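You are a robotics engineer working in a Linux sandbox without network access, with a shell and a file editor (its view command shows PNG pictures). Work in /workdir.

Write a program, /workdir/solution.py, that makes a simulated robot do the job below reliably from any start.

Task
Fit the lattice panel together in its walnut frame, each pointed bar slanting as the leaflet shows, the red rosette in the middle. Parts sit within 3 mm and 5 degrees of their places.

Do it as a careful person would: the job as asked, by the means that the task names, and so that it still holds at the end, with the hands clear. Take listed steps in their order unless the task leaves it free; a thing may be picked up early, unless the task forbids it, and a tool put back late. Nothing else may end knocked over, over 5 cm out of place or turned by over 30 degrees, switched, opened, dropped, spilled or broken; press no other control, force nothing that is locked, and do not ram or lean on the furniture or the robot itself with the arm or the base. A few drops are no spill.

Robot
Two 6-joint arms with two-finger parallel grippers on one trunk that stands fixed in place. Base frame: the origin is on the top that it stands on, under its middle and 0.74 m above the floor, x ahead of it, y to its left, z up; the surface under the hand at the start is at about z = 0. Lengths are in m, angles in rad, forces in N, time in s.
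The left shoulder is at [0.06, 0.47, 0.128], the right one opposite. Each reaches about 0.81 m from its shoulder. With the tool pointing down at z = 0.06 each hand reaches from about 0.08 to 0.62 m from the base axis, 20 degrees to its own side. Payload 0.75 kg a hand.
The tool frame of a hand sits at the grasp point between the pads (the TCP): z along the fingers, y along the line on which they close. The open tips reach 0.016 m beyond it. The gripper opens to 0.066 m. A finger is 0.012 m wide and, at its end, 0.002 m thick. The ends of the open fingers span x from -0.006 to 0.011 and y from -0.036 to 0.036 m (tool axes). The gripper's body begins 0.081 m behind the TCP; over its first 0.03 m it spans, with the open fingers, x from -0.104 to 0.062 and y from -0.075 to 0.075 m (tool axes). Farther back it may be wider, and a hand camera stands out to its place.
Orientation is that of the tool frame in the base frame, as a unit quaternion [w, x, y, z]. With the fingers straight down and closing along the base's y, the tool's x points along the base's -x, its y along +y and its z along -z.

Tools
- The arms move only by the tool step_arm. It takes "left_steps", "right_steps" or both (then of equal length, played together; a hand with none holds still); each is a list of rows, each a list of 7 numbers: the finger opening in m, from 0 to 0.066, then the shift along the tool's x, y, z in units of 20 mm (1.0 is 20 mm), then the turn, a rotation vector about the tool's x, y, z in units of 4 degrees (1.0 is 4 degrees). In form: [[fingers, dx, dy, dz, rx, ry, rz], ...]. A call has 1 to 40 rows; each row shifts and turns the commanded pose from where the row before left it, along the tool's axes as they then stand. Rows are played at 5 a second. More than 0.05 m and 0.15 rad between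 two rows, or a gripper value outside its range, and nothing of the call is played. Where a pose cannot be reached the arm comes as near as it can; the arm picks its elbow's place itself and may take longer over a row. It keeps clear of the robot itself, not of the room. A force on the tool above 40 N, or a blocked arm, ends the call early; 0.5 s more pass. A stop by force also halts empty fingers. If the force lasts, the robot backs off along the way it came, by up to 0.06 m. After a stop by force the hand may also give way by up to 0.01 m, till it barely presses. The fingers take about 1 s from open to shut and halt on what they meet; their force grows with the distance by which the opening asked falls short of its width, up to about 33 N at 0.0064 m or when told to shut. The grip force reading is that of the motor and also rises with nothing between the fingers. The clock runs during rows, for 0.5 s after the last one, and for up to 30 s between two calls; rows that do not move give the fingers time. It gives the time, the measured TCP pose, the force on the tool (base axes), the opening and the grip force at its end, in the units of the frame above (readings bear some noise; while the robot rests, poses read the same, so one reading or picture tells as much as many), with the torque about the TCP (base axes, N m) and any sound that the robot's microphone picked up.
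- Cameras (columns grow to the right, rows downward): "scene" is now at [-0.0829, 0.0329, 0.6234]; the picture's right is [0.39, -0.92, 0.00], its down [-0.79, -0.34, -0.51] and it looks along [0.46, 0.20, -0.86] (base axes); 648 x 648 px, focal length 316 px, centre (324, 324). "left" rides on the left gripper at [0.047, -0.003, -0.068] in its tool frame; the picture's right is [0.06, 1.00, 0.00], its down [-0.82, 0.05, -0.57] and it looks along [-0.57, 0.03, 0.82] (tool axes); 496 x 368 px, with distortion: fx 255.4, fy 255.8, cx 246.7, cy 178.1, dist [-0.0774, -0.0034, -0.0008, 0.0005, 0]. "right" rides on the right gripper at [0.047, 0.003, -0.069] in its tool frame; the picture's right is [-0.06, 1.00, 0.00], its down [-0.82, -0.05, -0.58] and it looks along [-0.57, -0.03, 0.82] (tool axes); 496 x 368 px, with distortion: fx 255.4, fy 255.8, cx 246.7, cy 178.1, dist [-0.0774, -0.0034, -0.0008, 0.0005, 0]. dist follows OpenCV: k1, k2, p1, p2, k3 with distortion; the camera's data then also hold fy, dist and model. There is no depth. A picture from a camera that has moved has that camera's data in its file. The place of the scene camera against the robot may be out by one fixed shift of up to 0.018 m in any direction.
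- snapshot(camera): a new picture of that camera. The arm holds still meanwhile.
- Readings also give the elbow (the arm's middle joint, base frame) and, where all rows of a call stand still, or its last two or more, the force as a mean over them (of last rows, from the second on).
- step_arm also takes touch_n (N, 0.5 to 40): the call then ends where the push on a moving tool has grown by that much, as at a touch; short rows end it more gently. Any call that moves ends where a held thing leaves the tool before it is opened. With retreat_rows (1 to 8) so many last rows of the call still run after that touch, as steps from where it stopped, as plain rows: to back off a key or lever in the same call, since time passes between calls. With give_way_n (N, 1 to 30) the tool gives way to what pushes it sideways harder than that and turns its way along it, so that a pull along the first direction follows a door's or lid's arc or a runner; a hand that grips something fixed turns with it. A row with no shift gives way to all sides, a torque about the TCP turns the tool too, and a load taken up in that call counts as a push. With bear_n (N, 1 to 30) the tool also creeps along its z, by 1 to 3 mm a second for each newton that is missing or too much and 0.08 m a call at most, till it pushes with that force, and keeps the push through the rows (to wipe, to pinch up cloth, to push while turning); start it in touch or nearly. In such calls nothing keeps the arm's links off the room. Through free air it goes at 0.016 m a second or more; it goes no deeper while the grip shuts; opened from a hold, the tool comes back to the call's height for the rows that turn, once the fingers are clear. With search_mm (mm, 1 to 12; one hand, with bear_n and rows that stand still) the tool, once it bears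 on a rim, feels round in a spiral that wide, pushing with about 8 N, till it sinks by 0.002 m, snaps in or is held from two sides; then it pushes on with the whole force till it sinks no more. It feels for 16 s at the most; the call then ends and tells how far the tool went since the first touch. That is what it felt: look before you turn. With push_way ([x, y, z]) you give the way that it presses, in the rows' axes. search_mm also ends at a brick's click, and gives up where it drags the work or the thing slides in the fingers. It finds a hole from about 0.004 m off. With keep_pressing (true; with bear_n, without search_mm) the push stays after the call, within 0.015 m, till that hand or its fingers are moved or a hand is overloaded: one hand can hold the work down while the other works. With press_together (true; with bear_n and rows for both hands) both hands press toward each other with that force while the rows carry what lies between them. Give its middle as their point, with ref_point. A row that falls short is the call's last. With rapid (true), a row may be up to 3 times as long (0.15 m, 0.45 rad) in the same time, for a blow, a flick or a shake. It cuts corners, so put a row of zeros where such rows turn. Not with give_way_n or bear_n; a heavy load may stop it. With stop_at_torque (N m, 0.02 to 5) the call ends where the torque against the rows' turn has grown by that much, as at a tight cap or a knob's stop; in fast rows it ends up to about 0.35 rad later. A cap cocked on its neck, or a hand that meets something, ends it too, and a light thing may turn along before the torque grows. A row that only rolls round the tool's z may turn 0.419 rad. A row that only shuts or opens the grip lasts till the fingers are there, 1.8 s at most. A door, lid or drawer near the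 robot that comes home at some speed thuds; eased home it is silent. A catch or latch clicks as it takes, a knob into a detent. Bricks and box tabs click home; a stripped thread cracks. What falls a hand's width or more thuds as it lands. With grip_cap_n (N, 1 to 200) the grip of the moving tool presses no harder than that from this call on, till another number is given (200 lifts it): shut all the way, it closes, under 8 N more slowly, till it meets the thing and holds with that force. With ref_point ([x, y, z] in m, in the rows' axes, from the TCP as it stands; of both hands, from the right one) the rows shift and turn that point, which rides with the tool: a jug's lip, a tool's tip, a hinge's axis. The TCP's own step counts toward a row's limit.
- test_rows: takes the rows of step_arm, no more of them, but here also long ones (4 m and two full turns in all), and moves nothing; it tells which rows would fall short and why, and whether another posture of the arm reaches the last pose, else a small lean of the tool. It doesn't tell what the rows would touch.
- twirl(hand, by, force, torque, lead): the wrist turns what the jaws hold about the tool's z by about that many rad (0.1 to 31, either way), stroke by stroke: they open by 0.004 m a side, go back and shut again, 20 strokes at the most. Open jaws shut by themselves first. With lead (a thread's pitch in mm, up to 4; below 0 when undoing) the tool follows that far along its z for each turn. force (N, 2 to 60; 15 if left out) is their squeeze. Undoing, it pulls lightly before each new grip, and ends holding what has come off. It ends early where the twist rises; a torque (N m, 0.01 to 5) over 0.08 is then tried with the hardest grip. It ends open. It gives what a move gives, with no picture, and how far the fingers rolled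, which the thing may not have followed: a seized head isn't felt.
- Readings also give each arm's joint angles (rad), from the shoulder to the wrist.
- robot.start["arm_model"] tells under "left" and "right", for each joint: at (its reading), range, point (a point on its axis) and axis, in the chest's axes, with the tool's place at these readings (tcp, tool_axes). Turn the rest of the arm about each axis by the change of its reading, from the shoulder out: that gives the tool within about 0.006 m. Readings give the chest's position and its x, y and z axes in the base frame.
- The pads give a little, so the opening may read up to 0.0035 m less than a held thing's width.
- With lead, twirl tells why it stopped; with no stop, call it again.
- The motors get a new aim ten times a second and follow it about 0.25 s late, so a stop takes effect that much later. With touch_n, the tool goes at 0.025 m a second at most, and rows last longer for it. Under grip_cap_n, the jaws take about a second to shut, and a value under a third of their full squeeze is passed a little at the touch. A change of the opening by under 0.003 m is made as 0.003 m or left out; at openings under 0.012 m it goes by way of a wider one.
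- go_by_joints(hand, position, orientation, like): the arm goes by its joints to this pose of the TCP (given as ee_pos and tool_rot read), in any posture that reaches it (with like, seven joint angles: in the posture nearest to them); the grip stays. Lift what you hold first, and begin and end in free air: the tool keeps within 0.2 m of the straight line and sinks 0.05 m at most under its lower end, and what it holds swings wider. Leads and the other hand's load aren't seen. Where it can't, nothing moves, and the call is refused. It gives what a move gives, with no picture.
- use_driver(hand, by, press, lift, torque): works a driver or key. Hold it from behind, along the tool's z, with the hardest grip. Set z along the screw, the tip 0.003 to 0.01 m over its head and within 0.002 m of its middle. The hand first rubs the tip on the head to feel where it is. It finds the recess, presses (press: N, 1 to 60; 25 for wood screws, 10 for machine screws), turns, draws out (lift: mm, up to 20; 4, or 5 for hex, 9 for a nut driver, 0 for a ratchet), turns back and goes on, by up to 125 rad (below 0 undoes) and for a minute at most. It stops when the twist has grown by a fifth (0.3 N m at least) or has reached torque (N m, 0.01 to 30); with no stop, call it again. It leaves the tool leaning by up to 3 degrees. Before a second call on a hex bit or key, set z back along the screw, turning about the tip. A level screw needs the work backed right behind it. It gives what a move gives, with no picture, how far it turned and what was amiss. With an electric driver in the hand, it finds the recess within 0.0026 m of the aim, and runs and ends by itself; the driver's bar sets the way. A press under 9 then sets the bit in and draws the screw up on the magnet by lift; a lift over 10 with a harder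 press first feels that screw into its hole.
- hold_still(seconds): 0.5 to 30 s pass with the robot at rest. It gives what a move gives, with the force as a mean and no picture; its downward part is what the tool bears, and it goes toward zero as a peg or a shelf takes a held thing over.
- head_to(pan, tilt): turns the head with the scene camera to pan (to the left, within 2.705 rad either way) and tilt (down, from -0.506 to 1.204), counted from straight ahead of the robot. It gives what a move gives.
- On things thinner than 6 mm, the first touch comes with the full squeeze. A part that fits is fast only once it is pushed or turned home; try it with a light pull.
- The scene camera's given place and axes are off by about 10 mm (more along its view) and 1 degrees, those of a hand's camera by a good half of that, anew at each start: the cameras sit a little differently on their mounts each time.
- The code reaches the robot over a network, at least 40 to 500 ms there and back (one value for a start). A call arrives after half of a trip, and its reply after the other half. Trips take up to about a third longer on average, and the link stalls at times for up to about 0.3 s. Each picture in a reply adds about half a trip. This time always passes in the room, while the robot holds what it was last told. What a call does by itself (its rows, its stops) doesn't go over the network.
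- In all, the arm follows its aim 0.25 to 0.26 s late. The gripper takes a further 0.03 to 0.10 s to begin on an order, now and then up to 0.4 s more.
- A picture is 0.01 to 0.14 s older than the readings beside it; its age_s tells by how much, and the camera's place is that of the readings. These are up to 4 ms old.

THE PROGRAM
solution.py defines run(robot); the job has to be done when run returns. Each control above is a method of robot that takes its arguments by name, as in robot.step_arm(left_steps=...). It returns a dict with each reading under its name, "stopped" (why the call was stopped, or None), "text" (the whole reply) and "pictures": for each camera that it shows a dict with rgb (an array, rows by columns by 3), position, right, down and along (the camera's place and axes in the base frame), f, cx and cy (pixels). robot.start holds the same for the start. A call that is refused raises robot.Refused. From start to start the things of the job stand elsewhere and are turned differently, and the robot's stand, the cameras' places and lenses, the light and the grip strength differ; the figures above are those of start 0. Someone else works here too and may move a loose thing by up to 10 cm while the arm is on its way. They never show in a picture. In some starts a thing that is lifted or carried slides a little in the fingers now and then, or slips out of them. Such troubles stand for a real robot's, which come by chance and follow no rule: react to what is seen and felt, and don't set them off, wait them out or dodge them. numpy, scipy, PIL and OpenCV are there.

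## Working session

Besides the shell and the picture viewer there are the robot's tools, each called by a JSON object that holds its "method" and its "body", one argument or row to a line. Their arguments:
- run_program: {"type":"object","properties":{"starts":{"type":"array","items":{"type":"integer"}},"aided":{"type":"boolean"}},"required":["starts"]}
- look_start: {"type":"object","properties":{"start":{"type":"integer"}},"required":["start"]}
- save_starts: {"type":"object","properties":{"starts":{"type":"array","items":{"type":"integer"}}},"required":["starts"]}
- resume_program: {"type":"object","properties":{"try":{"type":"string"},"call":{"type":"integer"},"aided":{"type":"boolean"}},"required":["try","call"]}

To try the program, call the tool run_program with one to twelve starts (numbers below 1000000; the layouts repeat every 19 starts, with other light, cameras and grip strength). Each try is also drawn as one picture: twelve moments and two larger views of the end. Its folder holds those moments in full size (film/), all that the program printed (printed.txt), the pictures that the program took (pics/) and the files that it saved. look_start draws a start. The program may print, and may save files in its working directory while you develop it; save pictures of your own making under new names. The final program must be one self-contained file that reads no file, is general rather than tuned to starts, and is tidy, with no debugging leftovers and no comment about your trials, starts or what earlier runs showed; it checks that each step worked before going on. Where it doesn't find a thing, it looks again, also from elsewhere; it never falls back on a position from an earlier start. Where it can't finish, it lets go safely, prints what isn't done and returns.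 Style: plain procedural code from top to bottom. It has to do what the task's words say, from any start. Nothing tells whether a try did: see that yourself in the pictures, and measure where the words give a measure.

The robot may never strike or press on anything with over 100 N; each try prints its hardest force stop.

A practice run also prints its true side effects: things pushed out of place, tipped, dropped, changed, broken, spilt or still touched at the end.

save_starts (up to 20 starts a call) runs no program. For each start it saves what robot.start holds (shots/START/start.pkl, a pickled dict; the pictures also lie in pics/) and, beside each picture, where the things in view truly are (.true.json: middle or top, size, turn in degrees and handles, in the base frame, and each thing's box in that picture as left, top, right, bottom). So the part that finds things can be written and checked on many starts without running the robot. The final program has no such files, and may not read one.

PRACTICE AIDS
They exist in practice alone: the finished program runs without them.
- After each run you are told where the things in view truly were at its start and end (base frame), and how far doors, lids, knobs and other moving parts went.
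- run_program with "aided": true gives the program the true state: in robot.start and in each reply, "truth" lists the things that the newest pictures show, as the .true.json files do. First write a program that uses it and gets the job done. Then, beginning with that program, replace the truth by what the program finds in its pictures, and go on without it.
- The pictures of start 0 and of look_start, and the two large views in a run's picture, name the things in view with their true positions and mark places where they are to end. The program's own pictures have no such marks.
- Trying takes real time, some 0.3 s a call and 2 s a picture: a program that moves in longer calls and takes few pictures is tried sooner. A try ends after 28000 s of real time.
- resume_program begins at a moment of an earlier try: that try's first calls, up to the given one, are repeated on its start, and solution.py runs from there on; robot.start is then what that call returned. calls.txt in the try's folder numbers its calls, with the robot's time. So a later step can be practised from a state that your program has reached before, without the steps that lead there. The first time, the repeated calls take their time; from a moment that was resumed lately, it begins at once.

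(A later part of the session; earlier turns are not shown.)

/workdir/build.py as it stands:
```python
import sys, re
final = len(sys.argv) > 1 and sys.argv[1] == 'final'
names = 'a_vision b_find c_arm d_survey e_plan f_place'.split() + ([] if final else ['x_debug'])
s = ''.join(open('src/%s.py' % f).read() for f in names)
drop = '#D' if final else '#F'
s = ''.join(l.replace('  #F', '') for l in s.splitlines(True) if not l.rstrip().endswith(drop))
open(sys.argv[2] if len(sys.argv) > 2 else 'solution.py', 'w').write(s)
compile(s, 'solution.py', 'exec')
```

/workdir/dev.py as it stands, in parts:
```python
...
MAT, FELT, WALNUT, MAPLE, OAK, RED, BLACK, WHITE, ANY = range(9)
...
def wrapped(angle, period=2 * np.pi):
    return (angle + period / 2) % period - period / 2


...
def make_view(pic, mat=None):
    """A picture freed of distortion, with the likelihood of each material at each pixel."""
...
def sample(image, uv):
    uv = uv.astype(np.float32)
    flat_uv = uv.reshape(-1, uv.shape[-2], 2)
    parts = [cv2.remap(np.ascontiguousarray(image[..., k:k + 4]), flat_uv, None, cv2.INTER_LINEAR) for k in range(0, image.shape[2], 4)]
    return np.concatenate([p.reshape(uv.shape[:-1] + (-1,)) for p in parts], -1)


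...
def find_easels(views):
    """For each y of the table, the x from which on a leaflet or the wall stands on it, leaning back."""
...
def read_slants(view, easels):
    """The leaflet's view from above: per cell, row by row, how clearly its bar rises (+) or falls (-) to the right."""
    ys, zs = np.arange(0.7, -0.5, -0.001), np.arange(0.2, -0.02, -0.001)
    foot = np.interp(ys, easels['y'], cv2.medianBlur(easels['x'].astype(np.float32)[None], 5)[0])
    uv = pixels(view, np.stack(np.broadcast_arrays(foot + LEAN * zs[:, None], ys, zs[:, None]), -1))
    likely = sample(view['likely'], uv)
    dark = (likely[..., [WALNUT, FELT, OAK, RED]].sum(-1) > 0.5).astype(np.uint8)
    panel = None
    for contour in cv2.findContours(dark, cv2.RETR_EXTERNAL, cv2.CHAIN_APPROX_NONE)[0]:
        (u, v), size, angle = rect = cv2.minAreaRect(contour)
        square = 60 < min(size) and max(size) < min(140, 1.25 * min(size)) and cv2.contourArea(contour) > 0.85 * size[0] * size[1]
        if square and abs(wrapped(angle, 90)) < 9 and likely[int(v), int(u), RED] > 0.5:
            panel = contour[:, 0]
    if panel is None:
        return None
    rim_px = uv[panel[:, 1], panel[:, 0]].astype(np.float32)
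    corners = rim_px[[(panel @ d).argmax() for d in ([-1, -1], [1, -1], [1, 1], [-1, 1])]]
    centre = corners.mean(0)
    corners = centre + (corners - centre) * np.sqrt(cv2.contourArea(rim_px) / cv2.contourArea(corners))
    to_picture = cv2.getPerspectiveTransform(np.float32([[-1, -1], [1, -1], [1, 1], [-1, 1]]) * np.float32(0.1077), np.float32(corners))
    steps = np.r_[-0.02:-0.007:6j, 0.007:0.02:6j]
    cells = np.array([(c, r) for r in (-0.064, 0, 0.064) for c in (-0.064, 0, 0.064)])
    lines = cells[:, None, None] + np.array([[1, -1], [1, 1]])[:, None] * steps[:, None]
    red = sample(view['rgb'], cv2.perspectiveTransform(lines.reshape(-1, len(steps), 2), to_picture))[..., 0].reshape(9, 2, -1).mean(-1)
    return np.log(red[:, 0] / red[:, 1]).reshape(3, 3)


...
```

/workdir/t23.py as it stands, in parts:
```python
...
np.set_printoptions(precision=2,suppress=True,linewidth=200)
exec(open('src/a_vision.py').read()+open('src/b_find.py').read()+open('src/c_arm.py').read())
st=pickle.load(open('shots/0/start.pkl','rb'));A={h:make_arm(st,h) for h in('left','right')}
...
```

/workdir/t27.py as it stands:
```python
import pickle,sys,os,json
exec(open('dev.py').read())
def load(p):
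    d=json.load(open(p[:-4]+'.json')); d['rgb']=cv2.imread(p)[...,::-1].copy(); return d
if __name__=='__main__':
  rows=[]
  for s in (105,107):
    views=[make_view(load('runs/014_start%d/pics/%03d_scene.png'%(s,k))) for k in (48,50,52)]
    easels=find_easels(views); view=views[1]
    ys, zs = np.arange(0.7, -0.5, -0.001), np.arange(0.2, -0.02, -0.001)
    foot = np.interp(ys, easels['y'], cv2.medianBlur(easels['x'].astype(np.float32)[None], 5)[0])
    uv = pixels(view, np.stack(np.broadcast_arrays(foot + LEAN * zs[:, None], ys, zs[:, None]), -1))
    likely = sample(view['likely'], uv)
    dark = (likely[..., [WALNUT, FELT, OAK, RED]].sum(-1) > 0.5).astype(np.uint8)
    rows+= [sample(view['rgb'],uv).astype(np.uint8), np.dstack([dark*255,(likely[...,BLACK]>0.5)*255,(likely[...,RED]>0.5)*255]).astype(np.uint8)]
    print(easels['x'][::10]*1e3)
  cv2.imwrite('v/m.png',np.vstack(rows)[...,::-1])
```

View /workdir/v/m.png

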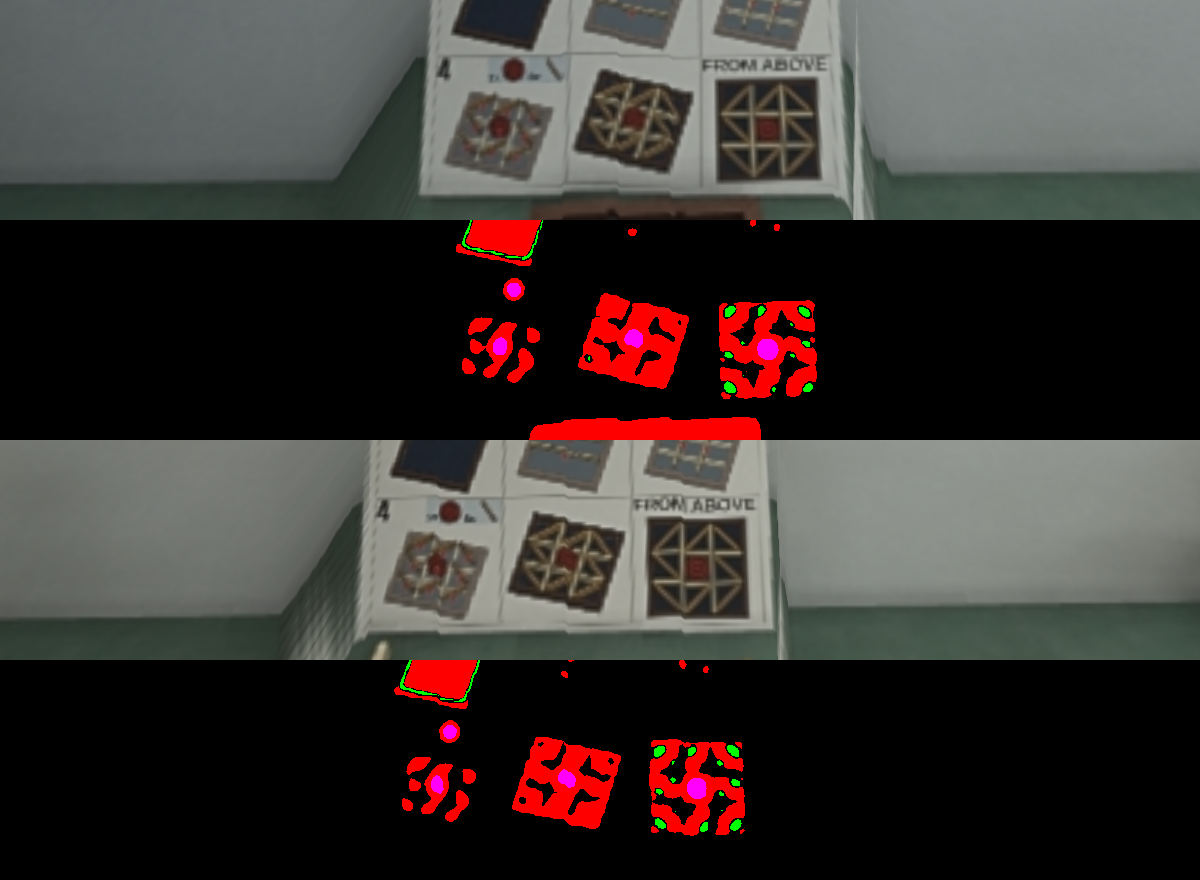

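```bash
cd /workdir; python3 - <<'EOF'
s=open('src/b_find.py').read()
old=s[s.index("    likely = sample(view['likely'], uv)\n    dark ="):s.index("    if panel is None:")]
new='''    red = sample(view['likely'], uv)[..., RED]
    light = sample(view['rgb'], uv).mean(-1)
    paper = cv2.morphologyEx(cv2.blur(light, (5, 5)), cv2.MORPH_CLOSE, np.ones((125, 125), np.uint8))
    panel, fullest = None, 0.85
    for share in (0.4, 0.5, 0.6, 0.7):
        dark = np.zeros(light.shape, np.uint8)
        outlines = cv2.findContours((light < share * paper).astype(np.uint8), cv2.RETR_LIST, cv2.CHAIN_APPROX_NONE)[0]
        for outline in outlines:
            if max(cv2.boundingRect(outline)[2:]) < 170:
                cv2.fillPoly(dark, [outline], 1)
        dark = cv2.morphologyEx(dark, cv2.MORPH_OPEN, np.ones((17, 17), np.uint8))
        for contour in cv2.findContours(dark, cv2.RETR_EXTERNAL, cv2.CHAIN_APPROX_NONE)[0]:
            (u, v), size, angle = cv2.minAreaRect(contour)
            full = cv2.contourArea(contour) / (size[0] * size[1] + 1)
            square = 70 < min(size) and max(size) < min(135, 1.25 * min(size)) and abs(wrapped(angle, 90)) < 8
            if square and full > fullest and red[int(v), int(u)] > 0.4:
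                panel, fullest = contour[:, 0], full
'''
s=s.replace(old,new)
s=s.replace("""    red = sample(view['rgb'], cv2.perspectiveTransform(lines.reshape(-1, len(steps), 2), to_picture))[..., 0].reshape(9, 2, -1).mean(-1)
    return np.log(red[:, 0] / red[:, 1]).reshape(3, 3)""","""    wood = sample(view['rgb'], cv2.perspectiveTransform(lines.reshape(-1, len(steps), 2), to_picture))[..., 0].reshape(9, 2, -1).mean(-1)
    return np.log((wood[:, 0] + 1) / (wood[:, 1] + 1)).reshape(3, 3)""")
open('src/b_find.py','w').write(s)
EOF
python3 build.py dbg dev.py
cat > t28.py <<'EOF'
from t27 import *
import glob
def show(s): return '---------' if s is None else ''.join('/' if v>0 else '\\' for k,v in enumerate(s.ravel()) if k!=4)+' %.2f'%np.abs(np.delete(s.ravel(),4)).min()
for d in sorted(glob.glob(sys.argv[1])):
    fs=sorted(glob.glob(d+'/pics/*_scene.png'))[:7]
    views=[make_view(load(f)) for f in fs]
    easels=find_easels(views[-3:])
    print(d[5:],' | '.join(show(read_slants(v,easels)) for v in views))
EOF
python3 t28.py 'runs/01[34]*'; python3 t28.py 'shots/*'; cat rp1.out rp2.out
```

```text
013_start0 //\\\\// 0.93 | //\\\\// 0.85 | //\\\\// 0.56 | //\\\\// 0.74 | //\\\\// 0.86 | //\\\\// 0.80 | //\\\\// 0.74
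013_start5 --------- | //\\\\// 0.73 | //\\\\// 0.54 | //\\\\// 0.64 | //\\\\// 0.82 | //\\\\// 0.36 | //\\\\// 0.40
014_start100 //\\\\// 0.70 | //\\\\// 1.03 | //\\\\// 0.63 | //\\\\// 0.98 | //\\\\// 0.58 | //\\\\// 1.08 | //\\\\// 0.99
014_start101 --------- | //\\\\// 0.70 | //\\\\// 0.83 | //\\\\// 0.56 | //\\\\// 0.70 | //\\\\// 0.82 | //\\\\// 0.55
014_start102 --------- | //\\\\// 0.84 | //\\\\// 0.97 | //\\\\// 0.86 | //\\\\// 1.00 | //\\\\// 0.90 | //\\\\// 0.89
014_start103 //\\\\// 1.06 | //\\\\// 0.85 | //\\\\// 0.78 | //\\\\// 0.77 | //\\\\// 0.88 | //\\\\// 0.99 | //\\\\// 0.77
014_start104 //\\\\// 0.79 | //\\\\// 0.95 | //\\\\// 0.48 | //\\\\// 0.80 | //\\\\// 0.82 | //\\\\// 0.83 | //\\\\// 0.66
014_start105 --------- | //\\\\// 0.63 | //\\\\// 0.64 | //\\\\// 0.72 | //\\\\// 0.72 | //\\\\// 0.79 | //\\\\// 0.82
014_start106 //\\\\// 0.87 | //\\\\// 1.04 | //\\\\// 1.08 | //\\\\// 1.13 | //\\\\// 1.12 | //\\\\// 1.07 | //\\\\// 1.09
014_start107 --------- | //\\\\// 0.59 | //\\\\// 0.71 | //\\\\// 0.82 | //\\\\// 0.56 | //\\\\// 0.86 | //\\\\// 0.71
014_start108 //\\\\// 1.06 | //\\\\// 0.81 | //\\\\// 1.04 | //\\\\// 0.77 | //\\\\// 1.01 | //\\\\// 0.84 | //\\\\// 0.79
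014_start109 --------- | //\\\\// 0.98 | //\\\\// 1.02 | //\\\\// 0.88 | //\\\\// 1.05 | //\\\\// 1.03 | //\\\\// 0.89
014_start110 //\\\\// 0.80 | //\\\\// 1.00 | //\\\\// 0.59 | //\\\\// 0.89 | //\\\\// 0.94 | //\\\\// 0.93 | //\\\\// 0.94
014_start111 //\\\\// 1.05 | //\\\\// 1.11 | //\\\\// 1.12 | //\\\\// 0.98 | //\\\\// 1.06 | //\\\\// 0.98 | //\\\\// 1.03
/0 //\\\\// 0.97
/1 //\\\\// 1.08
/10 ---------
/11 //\\\\// 0.91
/12 ---------
/13 //\\\\// 1.00
/14 ---------
/15 //\\\\// 1.03
/16 //\\\\// 0.84
/17 //\\\\// 1.05
/18 //\\\\// 0.79
/2 ---------
/3 //\\\\// 1.11
/4 ---------
/5 ---------
/6 //\\\\// 0.73
/7 //\\\\// 0.84
/8 //\\\\// 0.71
/9 //\\\\// 0.88
61 188 188
203 527 527
```

```bash
cd /workdir; cat > brief.py <<'EOF'
import sys,re
for l in open(sys.argv[1]):
    l=l.rstrip()
    if not l or 'adjust' in l or 'locate' in l or 'notch' in l or 'width' in l and 'held' not in l or 'at grasp' in l: continue
    m=re.match(r'\s*(\d+)\s+feet (\[.*?\]) (\[.*?\]) slid (\[.*?\]) (\S+) (\S+) \S+ frame (\[.*?\]) (\S+ \S+) n (\d+) ?(.*)',l)
    if m:
        f=lambda s:[float(x) for x in s.strip('[]').split()]
        a,b,sl=f(m[2]),f(m[3]),f(m[4])
        t=re.search(r'\[(.*?)\] tilt (\d+)',m[10])
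        print('%s  L %.1f %.1f %.1f  T %.1f %.1f  p %.1f s %s n%s %s'%(m[1],*a,b[1],b[2],sl[4],m[6],m[9],'true '+' '.join(t[1].split())+' '+t[2] if t else ''))
    elif 'after' in l: print(l[:12],l[l.index('drift'):])
    else: print(l[:110])
EOF
python3 brief.py runs/014_start111/printed.txt | awk '/move/{if(r)printf "%s",b; b="";r=0} {b=b $0 "\n"} /RETRY/{r=1} END{if(r)printf "%s",b}' | grep -v 'hover\|  lead$\|  home\|  trail\|  down' | head -170
```

```text
 200 move upper [333.9 345.5] -> [  0. -32.] left pitch 0 cost 0.0 direct 0.0
 209 held slid [-0.2  0.6  1.1 -0.   0.6 -0.5] 0.98 0.98 29 width 6.7
214  L -1.0 -3.6 36.6  T -4.5 49.1  p 0.0 s 0.91 n38 true 0.1 -3.6 43.7 177
215  L -5.7 1.5 24.5  T 1.6 36.5  p -0.1 s 0.92 n39 true -4.9 1.7 30.7 177
217  L -4.5 -0.5 22.2  T -0.3 33.3  p -0.1 s 0.92 n40 true -3.6 -0.1 27.7 177
218  L -3.9 -1.2 19.5  T -0.9 30.6  p 0.0 s 0.84 n41 true -3.4 -1.1 25.7 177
219  L -1.9 -0.4 21.4  T -1.6 21.8  p -3.3 s 0.84 n42 true -1.4 -0.8 22.7 180
226  L -1.9 -0.2 10.0  T -0.8 28.6  p 0.3 s 0.84 n43 true -0.5 -0.6 19.7 175
228  L -0.2 0.1 12.2  T -0.9 23.8  p -0.0 s 0.77 n44 true 0.5 -0.4 18.7 177
234  L -0.2 0.7 12.4  T 0.7 14.2  p 0.1 s 0.86 n45 true 0.4 0.6 13.7 180
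236  L -0.2 -0.1 11.5  T -0.9 20.8  p -0.1 s 0.80 n46 true 0.5 -0.4 16.7 178
242  L -0.7 1.3 13.3  T 0.9 13.5  p -0.2 s 0.88 n47 true 0.2 1.5 14.7 180
244  L -1.0 0.2 12.2  T -0.8 21.7  p -0.0 s 0.80 n48 true 0.5 -0.4 17.7 177
246  L -0.4 0.2 12.0  T -0.3 23.1  p 0.3 s 0.79 n49 true 0.5 -0.4 17.7 177
252  L -0.6 0.7 12.7  T 0.4 13.9  p 0.1 s 0.83 n50 true -0.2 1.4 13.7 180
 252   RETRY
254  L -0.7 0.9 36.7  T 0.2 37.2  p -0.0 s 0.84 n51 true -0.2 1.4 37.7 180
256  L -1.4 2.4 20.6  T 1.6 29.9  p -0.4 s 0.80 n52 true -0.4 2.4 26.7 177
257  L -2.5 0.7 22.5  T 0.0 37.1  p 0.7 s 0.82 n53 true -1.1 0.2 29.7 176
263  L -2.5 -0.4 10.8  T -0.6 28.3  p -0.3 s 0.79 n54 true -1.1 0.2 19.7 175
265  L 0.0 0.2 13.1  T -1.0 24.6  p 0.1 s 0.77 n55 true 1.5 -0.3 19.7 177
271  L -0.3 1.2 13.4  T 1.4 14.9  p -0.1 s 0.84 n56 true 0.8 1.5 14.7 179
273  L -0.3 -0.4 11.0  T -0.7 21.2  p 0.1 s 0.81 n57 true 1.1 -0.4 16.7 178
279  L -0.2 1.7 13.1  T 2.0 15.7  p 0.0 s 0.83 n58 true 0.2 1.5 14.7 180
281  L -0.1 -0.4 11.2  T -0.8 21.5  p 0.1 s 0.74 n59 true 1.5 -0.3 16.7 178
287  L -0.3 1.1 12.7  T -0.4 12.8  p -0.2 s 0.88 n60 true -0.6 0.4 13.7 179
 287   RETRY
289  L 0.3 0.1 40.0  T -1.8 40.7  p 0.1 s 0.87 n61 true 0.5 -0.4 40.7 179
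290  L -1.9 0.0 23.9  T 1.1 34.0  p -0.7 s 0.86 n62 true -1.6 0.2 30.7 177
297  L -1.4 -0.5 10.1  T -0.6 30.1  p 0.6 s 0.80 n63 true 0.5 -0.4 20.7 174
300  L -0.2 -0.5 10.9  T -1.3 24.0  p 0.3 s 0.73 n64 true 0.7 -1.4 17.7 177
306  L -0.8 0.3 9.3  T 0.1 11.7  p 0.4 s 0.87 n65 true -0.6 0.4 10.7 180
307  L -1.1 0.2 6.3  T 0.1 6.2  p -0.3 s 0.85 n66 true -0.6 0.4 6.7 179
 309   release [4.7 6.1]
 313   after drift [ 1.9 -1.7]
 396 move bar [ 317. -279.] -> [  0. -64.] right pitch 0 cost 0.2 direct 0.2
 407 held slid [1.8 0.3 1.1 0.7 0.4 0.8] 0.91 0.91 44 width 6.7
411  L 1.8 0.0 32.2  T 0.2 40.6  p 0.7 s 0.89 n97 true 2.7 0.5 36.7 5
413  L -5.7 0.3 23.1  T 0.9 33.3  p 0.3 s 0.89 n98 true -5.4 1.3 28.7 6
414  L -8.4 -2.4 28.7  T -2.2 38.9  p -0.2 s 0.88 n99 true -7.6 -2. 34.7 6
415  L -8.7 -2.6 25.9  T -2.2 36.5  p 0.0 s 0.89 n100 true -7.6 -2. 31.7 7
416  L -7.2 -0.9 25.3  T -0.7 35.6  p 0.0 s 0.87 n101 true -6.5 -0.4 30.7 6
419  L -2.4 -2.0 8.9  T -1.7 22.3  p 3.0 s 0.86 n102 true -2.1 -1. 15.7 6
421  L -1.3 -0.5 9.4  T -0.4 21.1  p 0.2 s 0.84 n103 true -1.5 -0.2 15.7 4
427  L -3.8 -2.3 16.5  T -1.9 18.8  p 0.8 s 0.88 n104 true -4.9 -1.5 18.7 2
 427   RETRY
429  L -5.2 -2.0 36.0  T -1.7 37.9  p 0.1 s 0.94 n105 true -6.5 -0.4 37.7 2
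431  L -3.2 0.6 18.0  T 0.2 27.0  p 0.1 s 0.93 n106 true -3.1 0.9 22.7 4
432  L -2.1 -0.6 20.9  T -0.7 30.1  p 0.0 s 0.93 n107 true -2.3 0.4 25.7 4
434  L -5.2 -1.3 13.9  T -1.2 21.7  p -1.1 s 0.90 n108 true -4.3 -0.7 17.7 4
 434   lead again
439  L -6.2 -0.5 10.4  T -0.2 22.1  p -0.7 s 0.92 n109 true -5.1 -0.1 16.7 8
441  L -0.6 0.9 11.4  T 1.2 21.5  p -0.4 s 0.90 n110 true 0.2 2.3 16.7 7
447  L -1.3 -0.5 15.1  T 0.1 15.4  p -0.2 s 0.91 n111 true -2.3 0.4 15.7 1
 447   RETRY
449  L -2.9 -1.1 41.5  T -0.1 42.1  p 0.2 s 0.93 n112 true -3.7 0.1 42.7 1
450  L -3.6 0.3 24.7  T 0.4 34.1  p -0.1 s 0.94 n113 true -3.1 0.9 29.7 6
453  L -3.6 -0.5 14.0  T -0.3 24.2  p -0.0 s 0.92 n114 true -2.3 0.4 18.7 7
 453   lead again
458  L -5.0 -1.2 10.0  T -1.0 22.5  p 0.0 s 0.92 n115 true -4.3 -0.7 16.7 9
460  L 0.3 0.1 10.8  T 0.2 21.5  p -0.2 s 0.90 n116 true 2.7 0.5 15.7 8
465  L 0.8 -0.1 13.0  T 0.5 13.4  p -0.5 s 0.85 n117 true 0.7 -0.5 13.7 1
469  L 0.4 0.2 12.5  T 0.4 21.9  p 0.2 s 0.87 n118 true 2.1 -0.3 16.7 7
476  L 0.4 -0.2 13.0  T 0.1 13.7  p -0.3 s 0.83 n119 true 0.5 0.9 13.7 1
479  L 0.4 0.2 12.4  T 0.3 22.1  p 0.1 s 0.87 n120 true 1.3 0.3 17.7 7
488  L 0.9 -0.1 13.1  T 0.5 14.0  p -0.3 s 0.87 n121 true 0.7 -0.5 13.7 2
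 488   RETRY
490  L 1.4 1.6 38.1  T 2.6 38.9  p -0.0 s 0.91 n122 true 1. 1.7 38.7 2
492  L -1.3 0.3 22.3  T 0.4 32.3  p 0.2 s 0.96 n123 true -0.1 0. 27.7 8
493  L -4.2 0.3 26.7  T 0.3 36.9  p 0.1 s 0.95 n124 true -2.9 -0.4 31.7 8
494  L -3.9 -1.5 22.7  T -1.3 32.6  p 0.0 s 0.92 n125 true -2.6 -1.8 26.7 7
497  L -4.2 -1.5 9.1  T -1.2 18.3  p -0.2 s 0.94 n126 true -3.5 -1.3 13.7 7
498  L -1.3 -1.4 8.2  T -1.1 19.1  p 0.2 s 0.89 n127 true 0.1 -1.4 12.7 8
505  L -1.5 -0.6 15.3  T -0.2 15.7  p -0.2 s 0.93 n128 true -1.5 -0.2 15.7 1
 505   RETRY
507  L -1.4 -0.9 39.8  T -0.4 39.4  p -0.2 s 0.91 n129 true -2.1 -1. 39.7 1
508  L -3.5 -0.4 22.0  T -0.4 31.1  p 0.2 s 0.93 n130 true -2.9 -0.4 26.7 7
510  L -3.7 -1.4 11.3  T -1.1 20.6  p -0.1 s 0.94 n131 true -3.5 -1.3 15.7 7
512  L -0.2 -0.8 11.1  T -0.5 21.4  p 0.2 s 0.90 n132 true 0.7 -0.5 15.7 8
518  L 0.2 -1.0 13.6  T -0.3 17.2  p 1.5 s 0.90 n133 true -1.5 -0.2 14.7 2
521  L 0.9 0.6 15.2  T 0.5 19.3  p -3.9 s 0.86 n134 true 1.3 0.3 15.7 6
 521   RETRY
523  L 0.8 0.0 40.4  T -0.0 45.4  p 0.4 s 0.93 n135 true 1.3 0.3 41.7 6
524  L -3.3 -0.9 22.9  T -1.1 32.5  p 0.1 s 0.93 n136 true -2.1 -1. 25.7 9
527  L -3.1 0.3 8.2  T 0.7 18.3  p 0.2 s 0.92 n137 true -2.3 0.4 11.7 10
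528  L -0.6 0.5 9.3  T 0.9 20.5  p -0.2 s 0.87 n138 true 1.3 0.3 12.7 11
535  L 0.5 -0.2 9.5  T 0.6 9.6  p -0.2 s 0.86 n139 true -0.1 0. 7.7 3
536  L -0.1 -0.7 4.3  T 0.0 4.7  p 0.0 s 0.89 n140 true -0.7 -0.8 3.7 3
 538   release [2.7 2.6]
 541   after drift [ 1.1 -1.5]
 615 move bar [ 245. -162.] -> [-64.   0.] right pitch 23 cost 2.1 direct 2.1
 633 held slid [ 3.4  0.1 -1.5  0.2 -0.3  0.5] 0.76 0.87 39 width 6.7
637  L -3.2 -5.6 36.8  T -6.3 45.3  p -0.2 s 0.85 n168 true -2.5 -5.5 40.7 7
638  L -5.5 -2.4 20.0  T -2.5 28.8  p -0.0 s 0.86 n169 true -4.6 -1.6 23.7 8
639  L -6.3 -0.7 20.3  T -0.3 29.5  p -0.0 s 0.86 n170 true -5.7 0.4 23.7 8
640  L -5.7 -1.6 21.8  T -1.4 30.9  p 0.0 s 0.87 n171 true -5.5 -1. 25.7 8
642  L -5.8 -1.0 23.5  T -1.1 32.9  p -0.1 s 0.85 n172 true -5.5 -1. 27.7 8
644  L -5.2 0.9 13.1  T 1.1 22.6  p -0.1 s 0.84 n173 true -5.1 1.2 16.7 8
 644   lead again
649  L -5.9 2.1 12.6  T 2.2 24.8  p 0.1 s 0.90 n174 true -5.4 2.6 17.7 10
651  L -1.6 3.1 18.2  T 3.0 27.7  p -0.0 s 0.84 n175 true -1.2 3.3 21.7 8
 651   RETRY
653  L -4.3 5.3 45.9  T 5.1 55.7  p -0.0 s 0.89 n176 true -3.7 5. 49.7 9
655  L -5.2 2.2 27.4  T 2.0 37.0  p -0.0 s 0.89 n177 true -4.6 2. 31.7 8
656  L -4.1 -1.8 21.4  T -2.5 30.3  p -0.1 s 0.90 n178 true -3.3 -1.4 24.7 8
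657  L -5.6 1.9 26.2  T 2.1 35.9  p 0.0 s 0.89 n179 true -5.4 2.6 30.7 8
658  L -5.2 0.4 25.8  T 0.5 35.8  p 0.2 s 0.88 n180 true -4.3 0.6 29.7 9
661  L -2.5 -0.6 9.5  T -0.5 19.6  p 0.5 s 0.88 n181 true -2.7 -0.5 13.7 8
663  L -0.8 -1.7 11.4  T -1.5 22.1  p -0.1 s 0.82 n182 true -1. -1.7 15.7 9
669  L -1.9 2.3 17.0  T 3.4 18.0  p -0.1 s 0.84 n183 true -3.4 3.6 16.7 2
 669   RETRY
671  L -5.9 4.1 41.8  T 5.4 43.1  p 0.0 s 0.81 n184 true -7.3 5.1 41.7 2
673  L -4.6 -0.1 25.8  T 0.3 33.9  p -0.5 s 0.86 n185 true -4.3 0.6 28.7 7
674  L -4.0 1.0 24.5  T 0.9 34.2  p -0.1 s 0.81 n186 true -3.7 1.4 27.7 9
677  L -3.1 0.4 8.8  T 0.6 18.4  p 0.1 s 0.81 n187 true -2.9 0.9 12.7 9
678  L -2.0 -0.4 9.5  T -0.5 20.9  p 0.4 s 0.78 n188 true -2.1 0.3 13.7 9
680  L -2.4 1.5 13.6  T 1.3 25.1  p 0.0 s 0.81 n189 true -2.3 1.7 18.7 9
686  L -2.7 3.5 16.8  T 3.9 18.2  p 0.1 s 0.81 n190 true -4.2 4.2 16.7 2
 686   RETRY
688  L -6.5 4.3 41.4  T 4.9 42.4  p -0.6 s 0.83 n191 true -7.3 5.1 40.7 2
690  L -3.8 -0.9 22.2  T -1.2 31.4  p 0.0 s 0.80 n192 true -4.1 -0.8 25.7 8
692  L -3.7 -0.8 11.2  T -0.3 20.5  p -0.0 s 0.83 n193 true -3.5 0. 14.7 8
694  L -3.3 -2.9 10.9  T -2.9 20.6  p 0.1 s 0.79 n194 true -3.3 -1.4 15.7 9
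695  L -2.6 -2.3 13.2  T -2.1 22.7  p -0.1 s 0.81 n195 true -3.3 -1.4 16.7 9
701  L -5.5 2.1 15.2  T 2.9 18.0  p 1.0 s 0.82 n196 true -5.4 2.6 15.7 4
 701   RETRY
703  L -9.9 1.4 42.0  T 2.4 45.5  p 0.2 s 0.82 n197 true -9.6 1.8 42.7 4
705  L -7.0 -1.5 24.3  T -1.5 33.7  p 0.1 s 0.85 n198 true -6. -1.8 27.7 8
706  L -7.0 -0.2 25.1  T -0.3 34.5  p -0.2 s 0.81 n199 true -6.3 -0.5 28.7 9
708  L -4.7 -0.9 22.0  T -1.2 31.6  p 0.2 s 0.81 n200 true -3.3 -1.4 25.7 9
709  L -3.2 0.8 23.9  T 1.0 33.2  p -0.0 s 0.84 n201 true -2.3 1.7 27.7 8
711  L -2.7 0.0 10.0  T 0.7 19.2  p -0.1 s 0.79 n202 true -2.1 0.3 13.7 9
713  L -1.2 0.2 10.0  T 0.5 21.7  p 0.5 s 0.82 n203 true -0.7 0.5 14.7 10
719  L -2.9 2.3 16.7  T 3.2 18.2  p 0.0 s 0.87 n204 true -4. 2.8 16.7 2
 719   RETRY
721  L -6.6 1.5 40.8  T 2.5 41.7  p -0.6 s 0.81 n205 true -7.3 1.5 39.7 2
723  L -5.8 -0.8 23.3  T -0.7 32.5  p 0.1 s 0.82 n206 true -5.5 -1. 26.7 8
724  L -4.9 -3.6 19.9  T -3.6 29.0  p 0.0 s 0.86 n207 true -3.6 -3.6 22.7 9
725  L -6.2 0.9 26.5  T 1.1 36.3  p -0.1 s 0.79 n208 true -5.1 1.2 30.7 9
727  L -4.9 0.9 25.3  T 0.9 34.8  p -0.0 s 0.81 n209 true -4.3 0.6 28.7 9
729  L -3.1 0.6 11.0  T 0.6 20.9  p 0.6 s 0.83 n210 true -2.9 0.9 14.7 9
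731  L -1.4 0.0 11.3  T 0.1 21.2  p -0.1 s 0.81 n211 true -1.3 -0.3 14.7 9
732  L -0.5 -1.4 11.9  T -1.2 21.7  p -0.0 s 0.81 n212 true -0.5 -0.9 15.7 9
738  L -3.6 1.5 14.9  T 2.2 17.9  p 1.2 s 0.80 n213 true -4.6 2. 14.7 4
 738   RETRY
 740 SET DOWN True
 789 move bar [ 296. -213.] -> [-64.   0.] right pitch 23 cost 2.2 direct 2.2
 803 held slid [ 0.6  0.2 -0.4  0.4  0.8  0.6] 0.88 0.88 39 width 6.7
809  L -4.2 -2.7 34.7  T -3.3 43.8  p 0.0 s 0.84 n227 true -2.4 -1.9 39.7 6
810  L -5.5 1.7 24.3  T 0.8 33.6  p -0.1 s 0.82 n228 true -3.7 1.4 28.7 6
812  L -5.8 -0.0 21.8  T -0.4 31.2  p -0.0 s 0.85 n229 true -3.5 0. 26.7 7
813  L -5.6 -0.1 21.9  T -0.5 31.3  p -0.0 s 0.81 n230 true -3.5 0. 26.7 7
814  L -4.9 -0.6 22.6  T -0.5 32.4  p 0.0 s 0.85 n231 true -2.7 -0.5 27.7 7
817  L -3.5 -0.2 12.8  T -0.0 22.3  p -0.1 s 0.86 n232 true -2.1 0.3 17.7 7
 817   lead again
821  L -2.6 0.4 9.3  T 1.2 21.1  p -0.0 s 0.89 n233 true -1. 1.9 14.7 9
823  L -1.1 -1.4 10.1  T -1.4 21.4  p 0.1 s 0.89 n234 true 0.4 -1.4 15.7 8
829  L 1.1 0.4 12.3  T 1.0 13.4  p 0.4 s 0.90 n235 true 1.5 0.2 12.7 1
832  L 2.5 -0.1 15.4  T -0.1 23.4  p -1.0 s 0.90 n236 true 2.3 -0.4 18.7 7
 832   RETRY
834  L 1.8 -0.7 40.9  T -0.0 49.9  p 0.2 s 0.91 n237 true 1.5 0.2 44.7 7
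836  L -1.6 4.0 30.8  T 4.8 41.0  p 0.1 s 0.92 n238 true -1.4 4.7 34.7 8
837  L -4.2 -1.1 23.6  T -1.2 32.9  p -0.1 s 0.89 n239 true -4.1 -0.8 26.7 7
840  L -4.3 -2.0 9.0  T -1.9 18.3  p 0.0 s 0.90 n240 true -4.6 -1.6 12.7 8
841  L -0.5 -2.3 11.2  T -1.8 21.8  p -0.1 s 0.84 n241 true -1. -1.7 15.7 9
848  L 1.1 -1.0 9.6  T -0.7 10.4  p 0.2 s 0.86 n242 true -0.5 -0.9 8.7 1
849  L 0.5 -0.5 5.6  T -0.1 5.8  p 0.0 s 0.84 n243 true -0.5 -0.9 4.7 1
 851   release [0.6 0.6]
 855   after drift [ 0.3 -1.4]
```

```bash
cd /workdir; ls; wc -l src/*; cat build.py; ps aux | grep python | head
```

```text
brief.py
build.py
cal.pkl
data
dbg.py
dev.py
e1.py
e2.py
e3.py
e4.py
e5.py
e6.py
e7.py
explib.py
fits.pkl
kin.py
mont.py
old
pics
replay.py
rp1.out
rp2.out
runs
shots
solution.py
src
start0
t1.out
t1.py
t10.py
t11.py
t12.out
t12.py
t13.py
t14.py
t15.py
t16.py
t17.py
t18.py
t19.py
t2.py
t20.py
t21.py
t22.py
t23.py
t24.py
t24a.out
t24b.out
t25.py
t26.py
t27.py
t28.py
t3.py
t4.py
t5.py
t6.py
t7.py
t8.py
t9.py
v
  349 src/a_vision.py
  124 src/b_find.py
  280 src/c_arm.py
  177 src/d_survey.py
  113 src/e_plan.py
  409 src/f_place.py
  309 src/vis0.py
   79 src/x_debug.py
 1840 total
import sys, re
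final = len(sys.argv) > 1 and sys.argv[1] == 'final'
names = 'a_vision b_find c_arm d_survey e_plan f_place'.split() + ([] if final else ['x_debug'])
s = ''.join(open('src/%s.py' % f).read() for f in names)
drop = '#D' if final else '#F'
s = ''.join(l.replace('  #F', '') for l in s.splitlines(True) if not l.rstrip().endswith(drop))
open(sys.argv[2] if len(sys.argv) > 2 else 'solution.py', 'w').write(s)
compile(s, 'solution.py', 'exec')
agent     4151  0.0  0.0   4320  2628 ?        S    15:13   0:00 grep python
```

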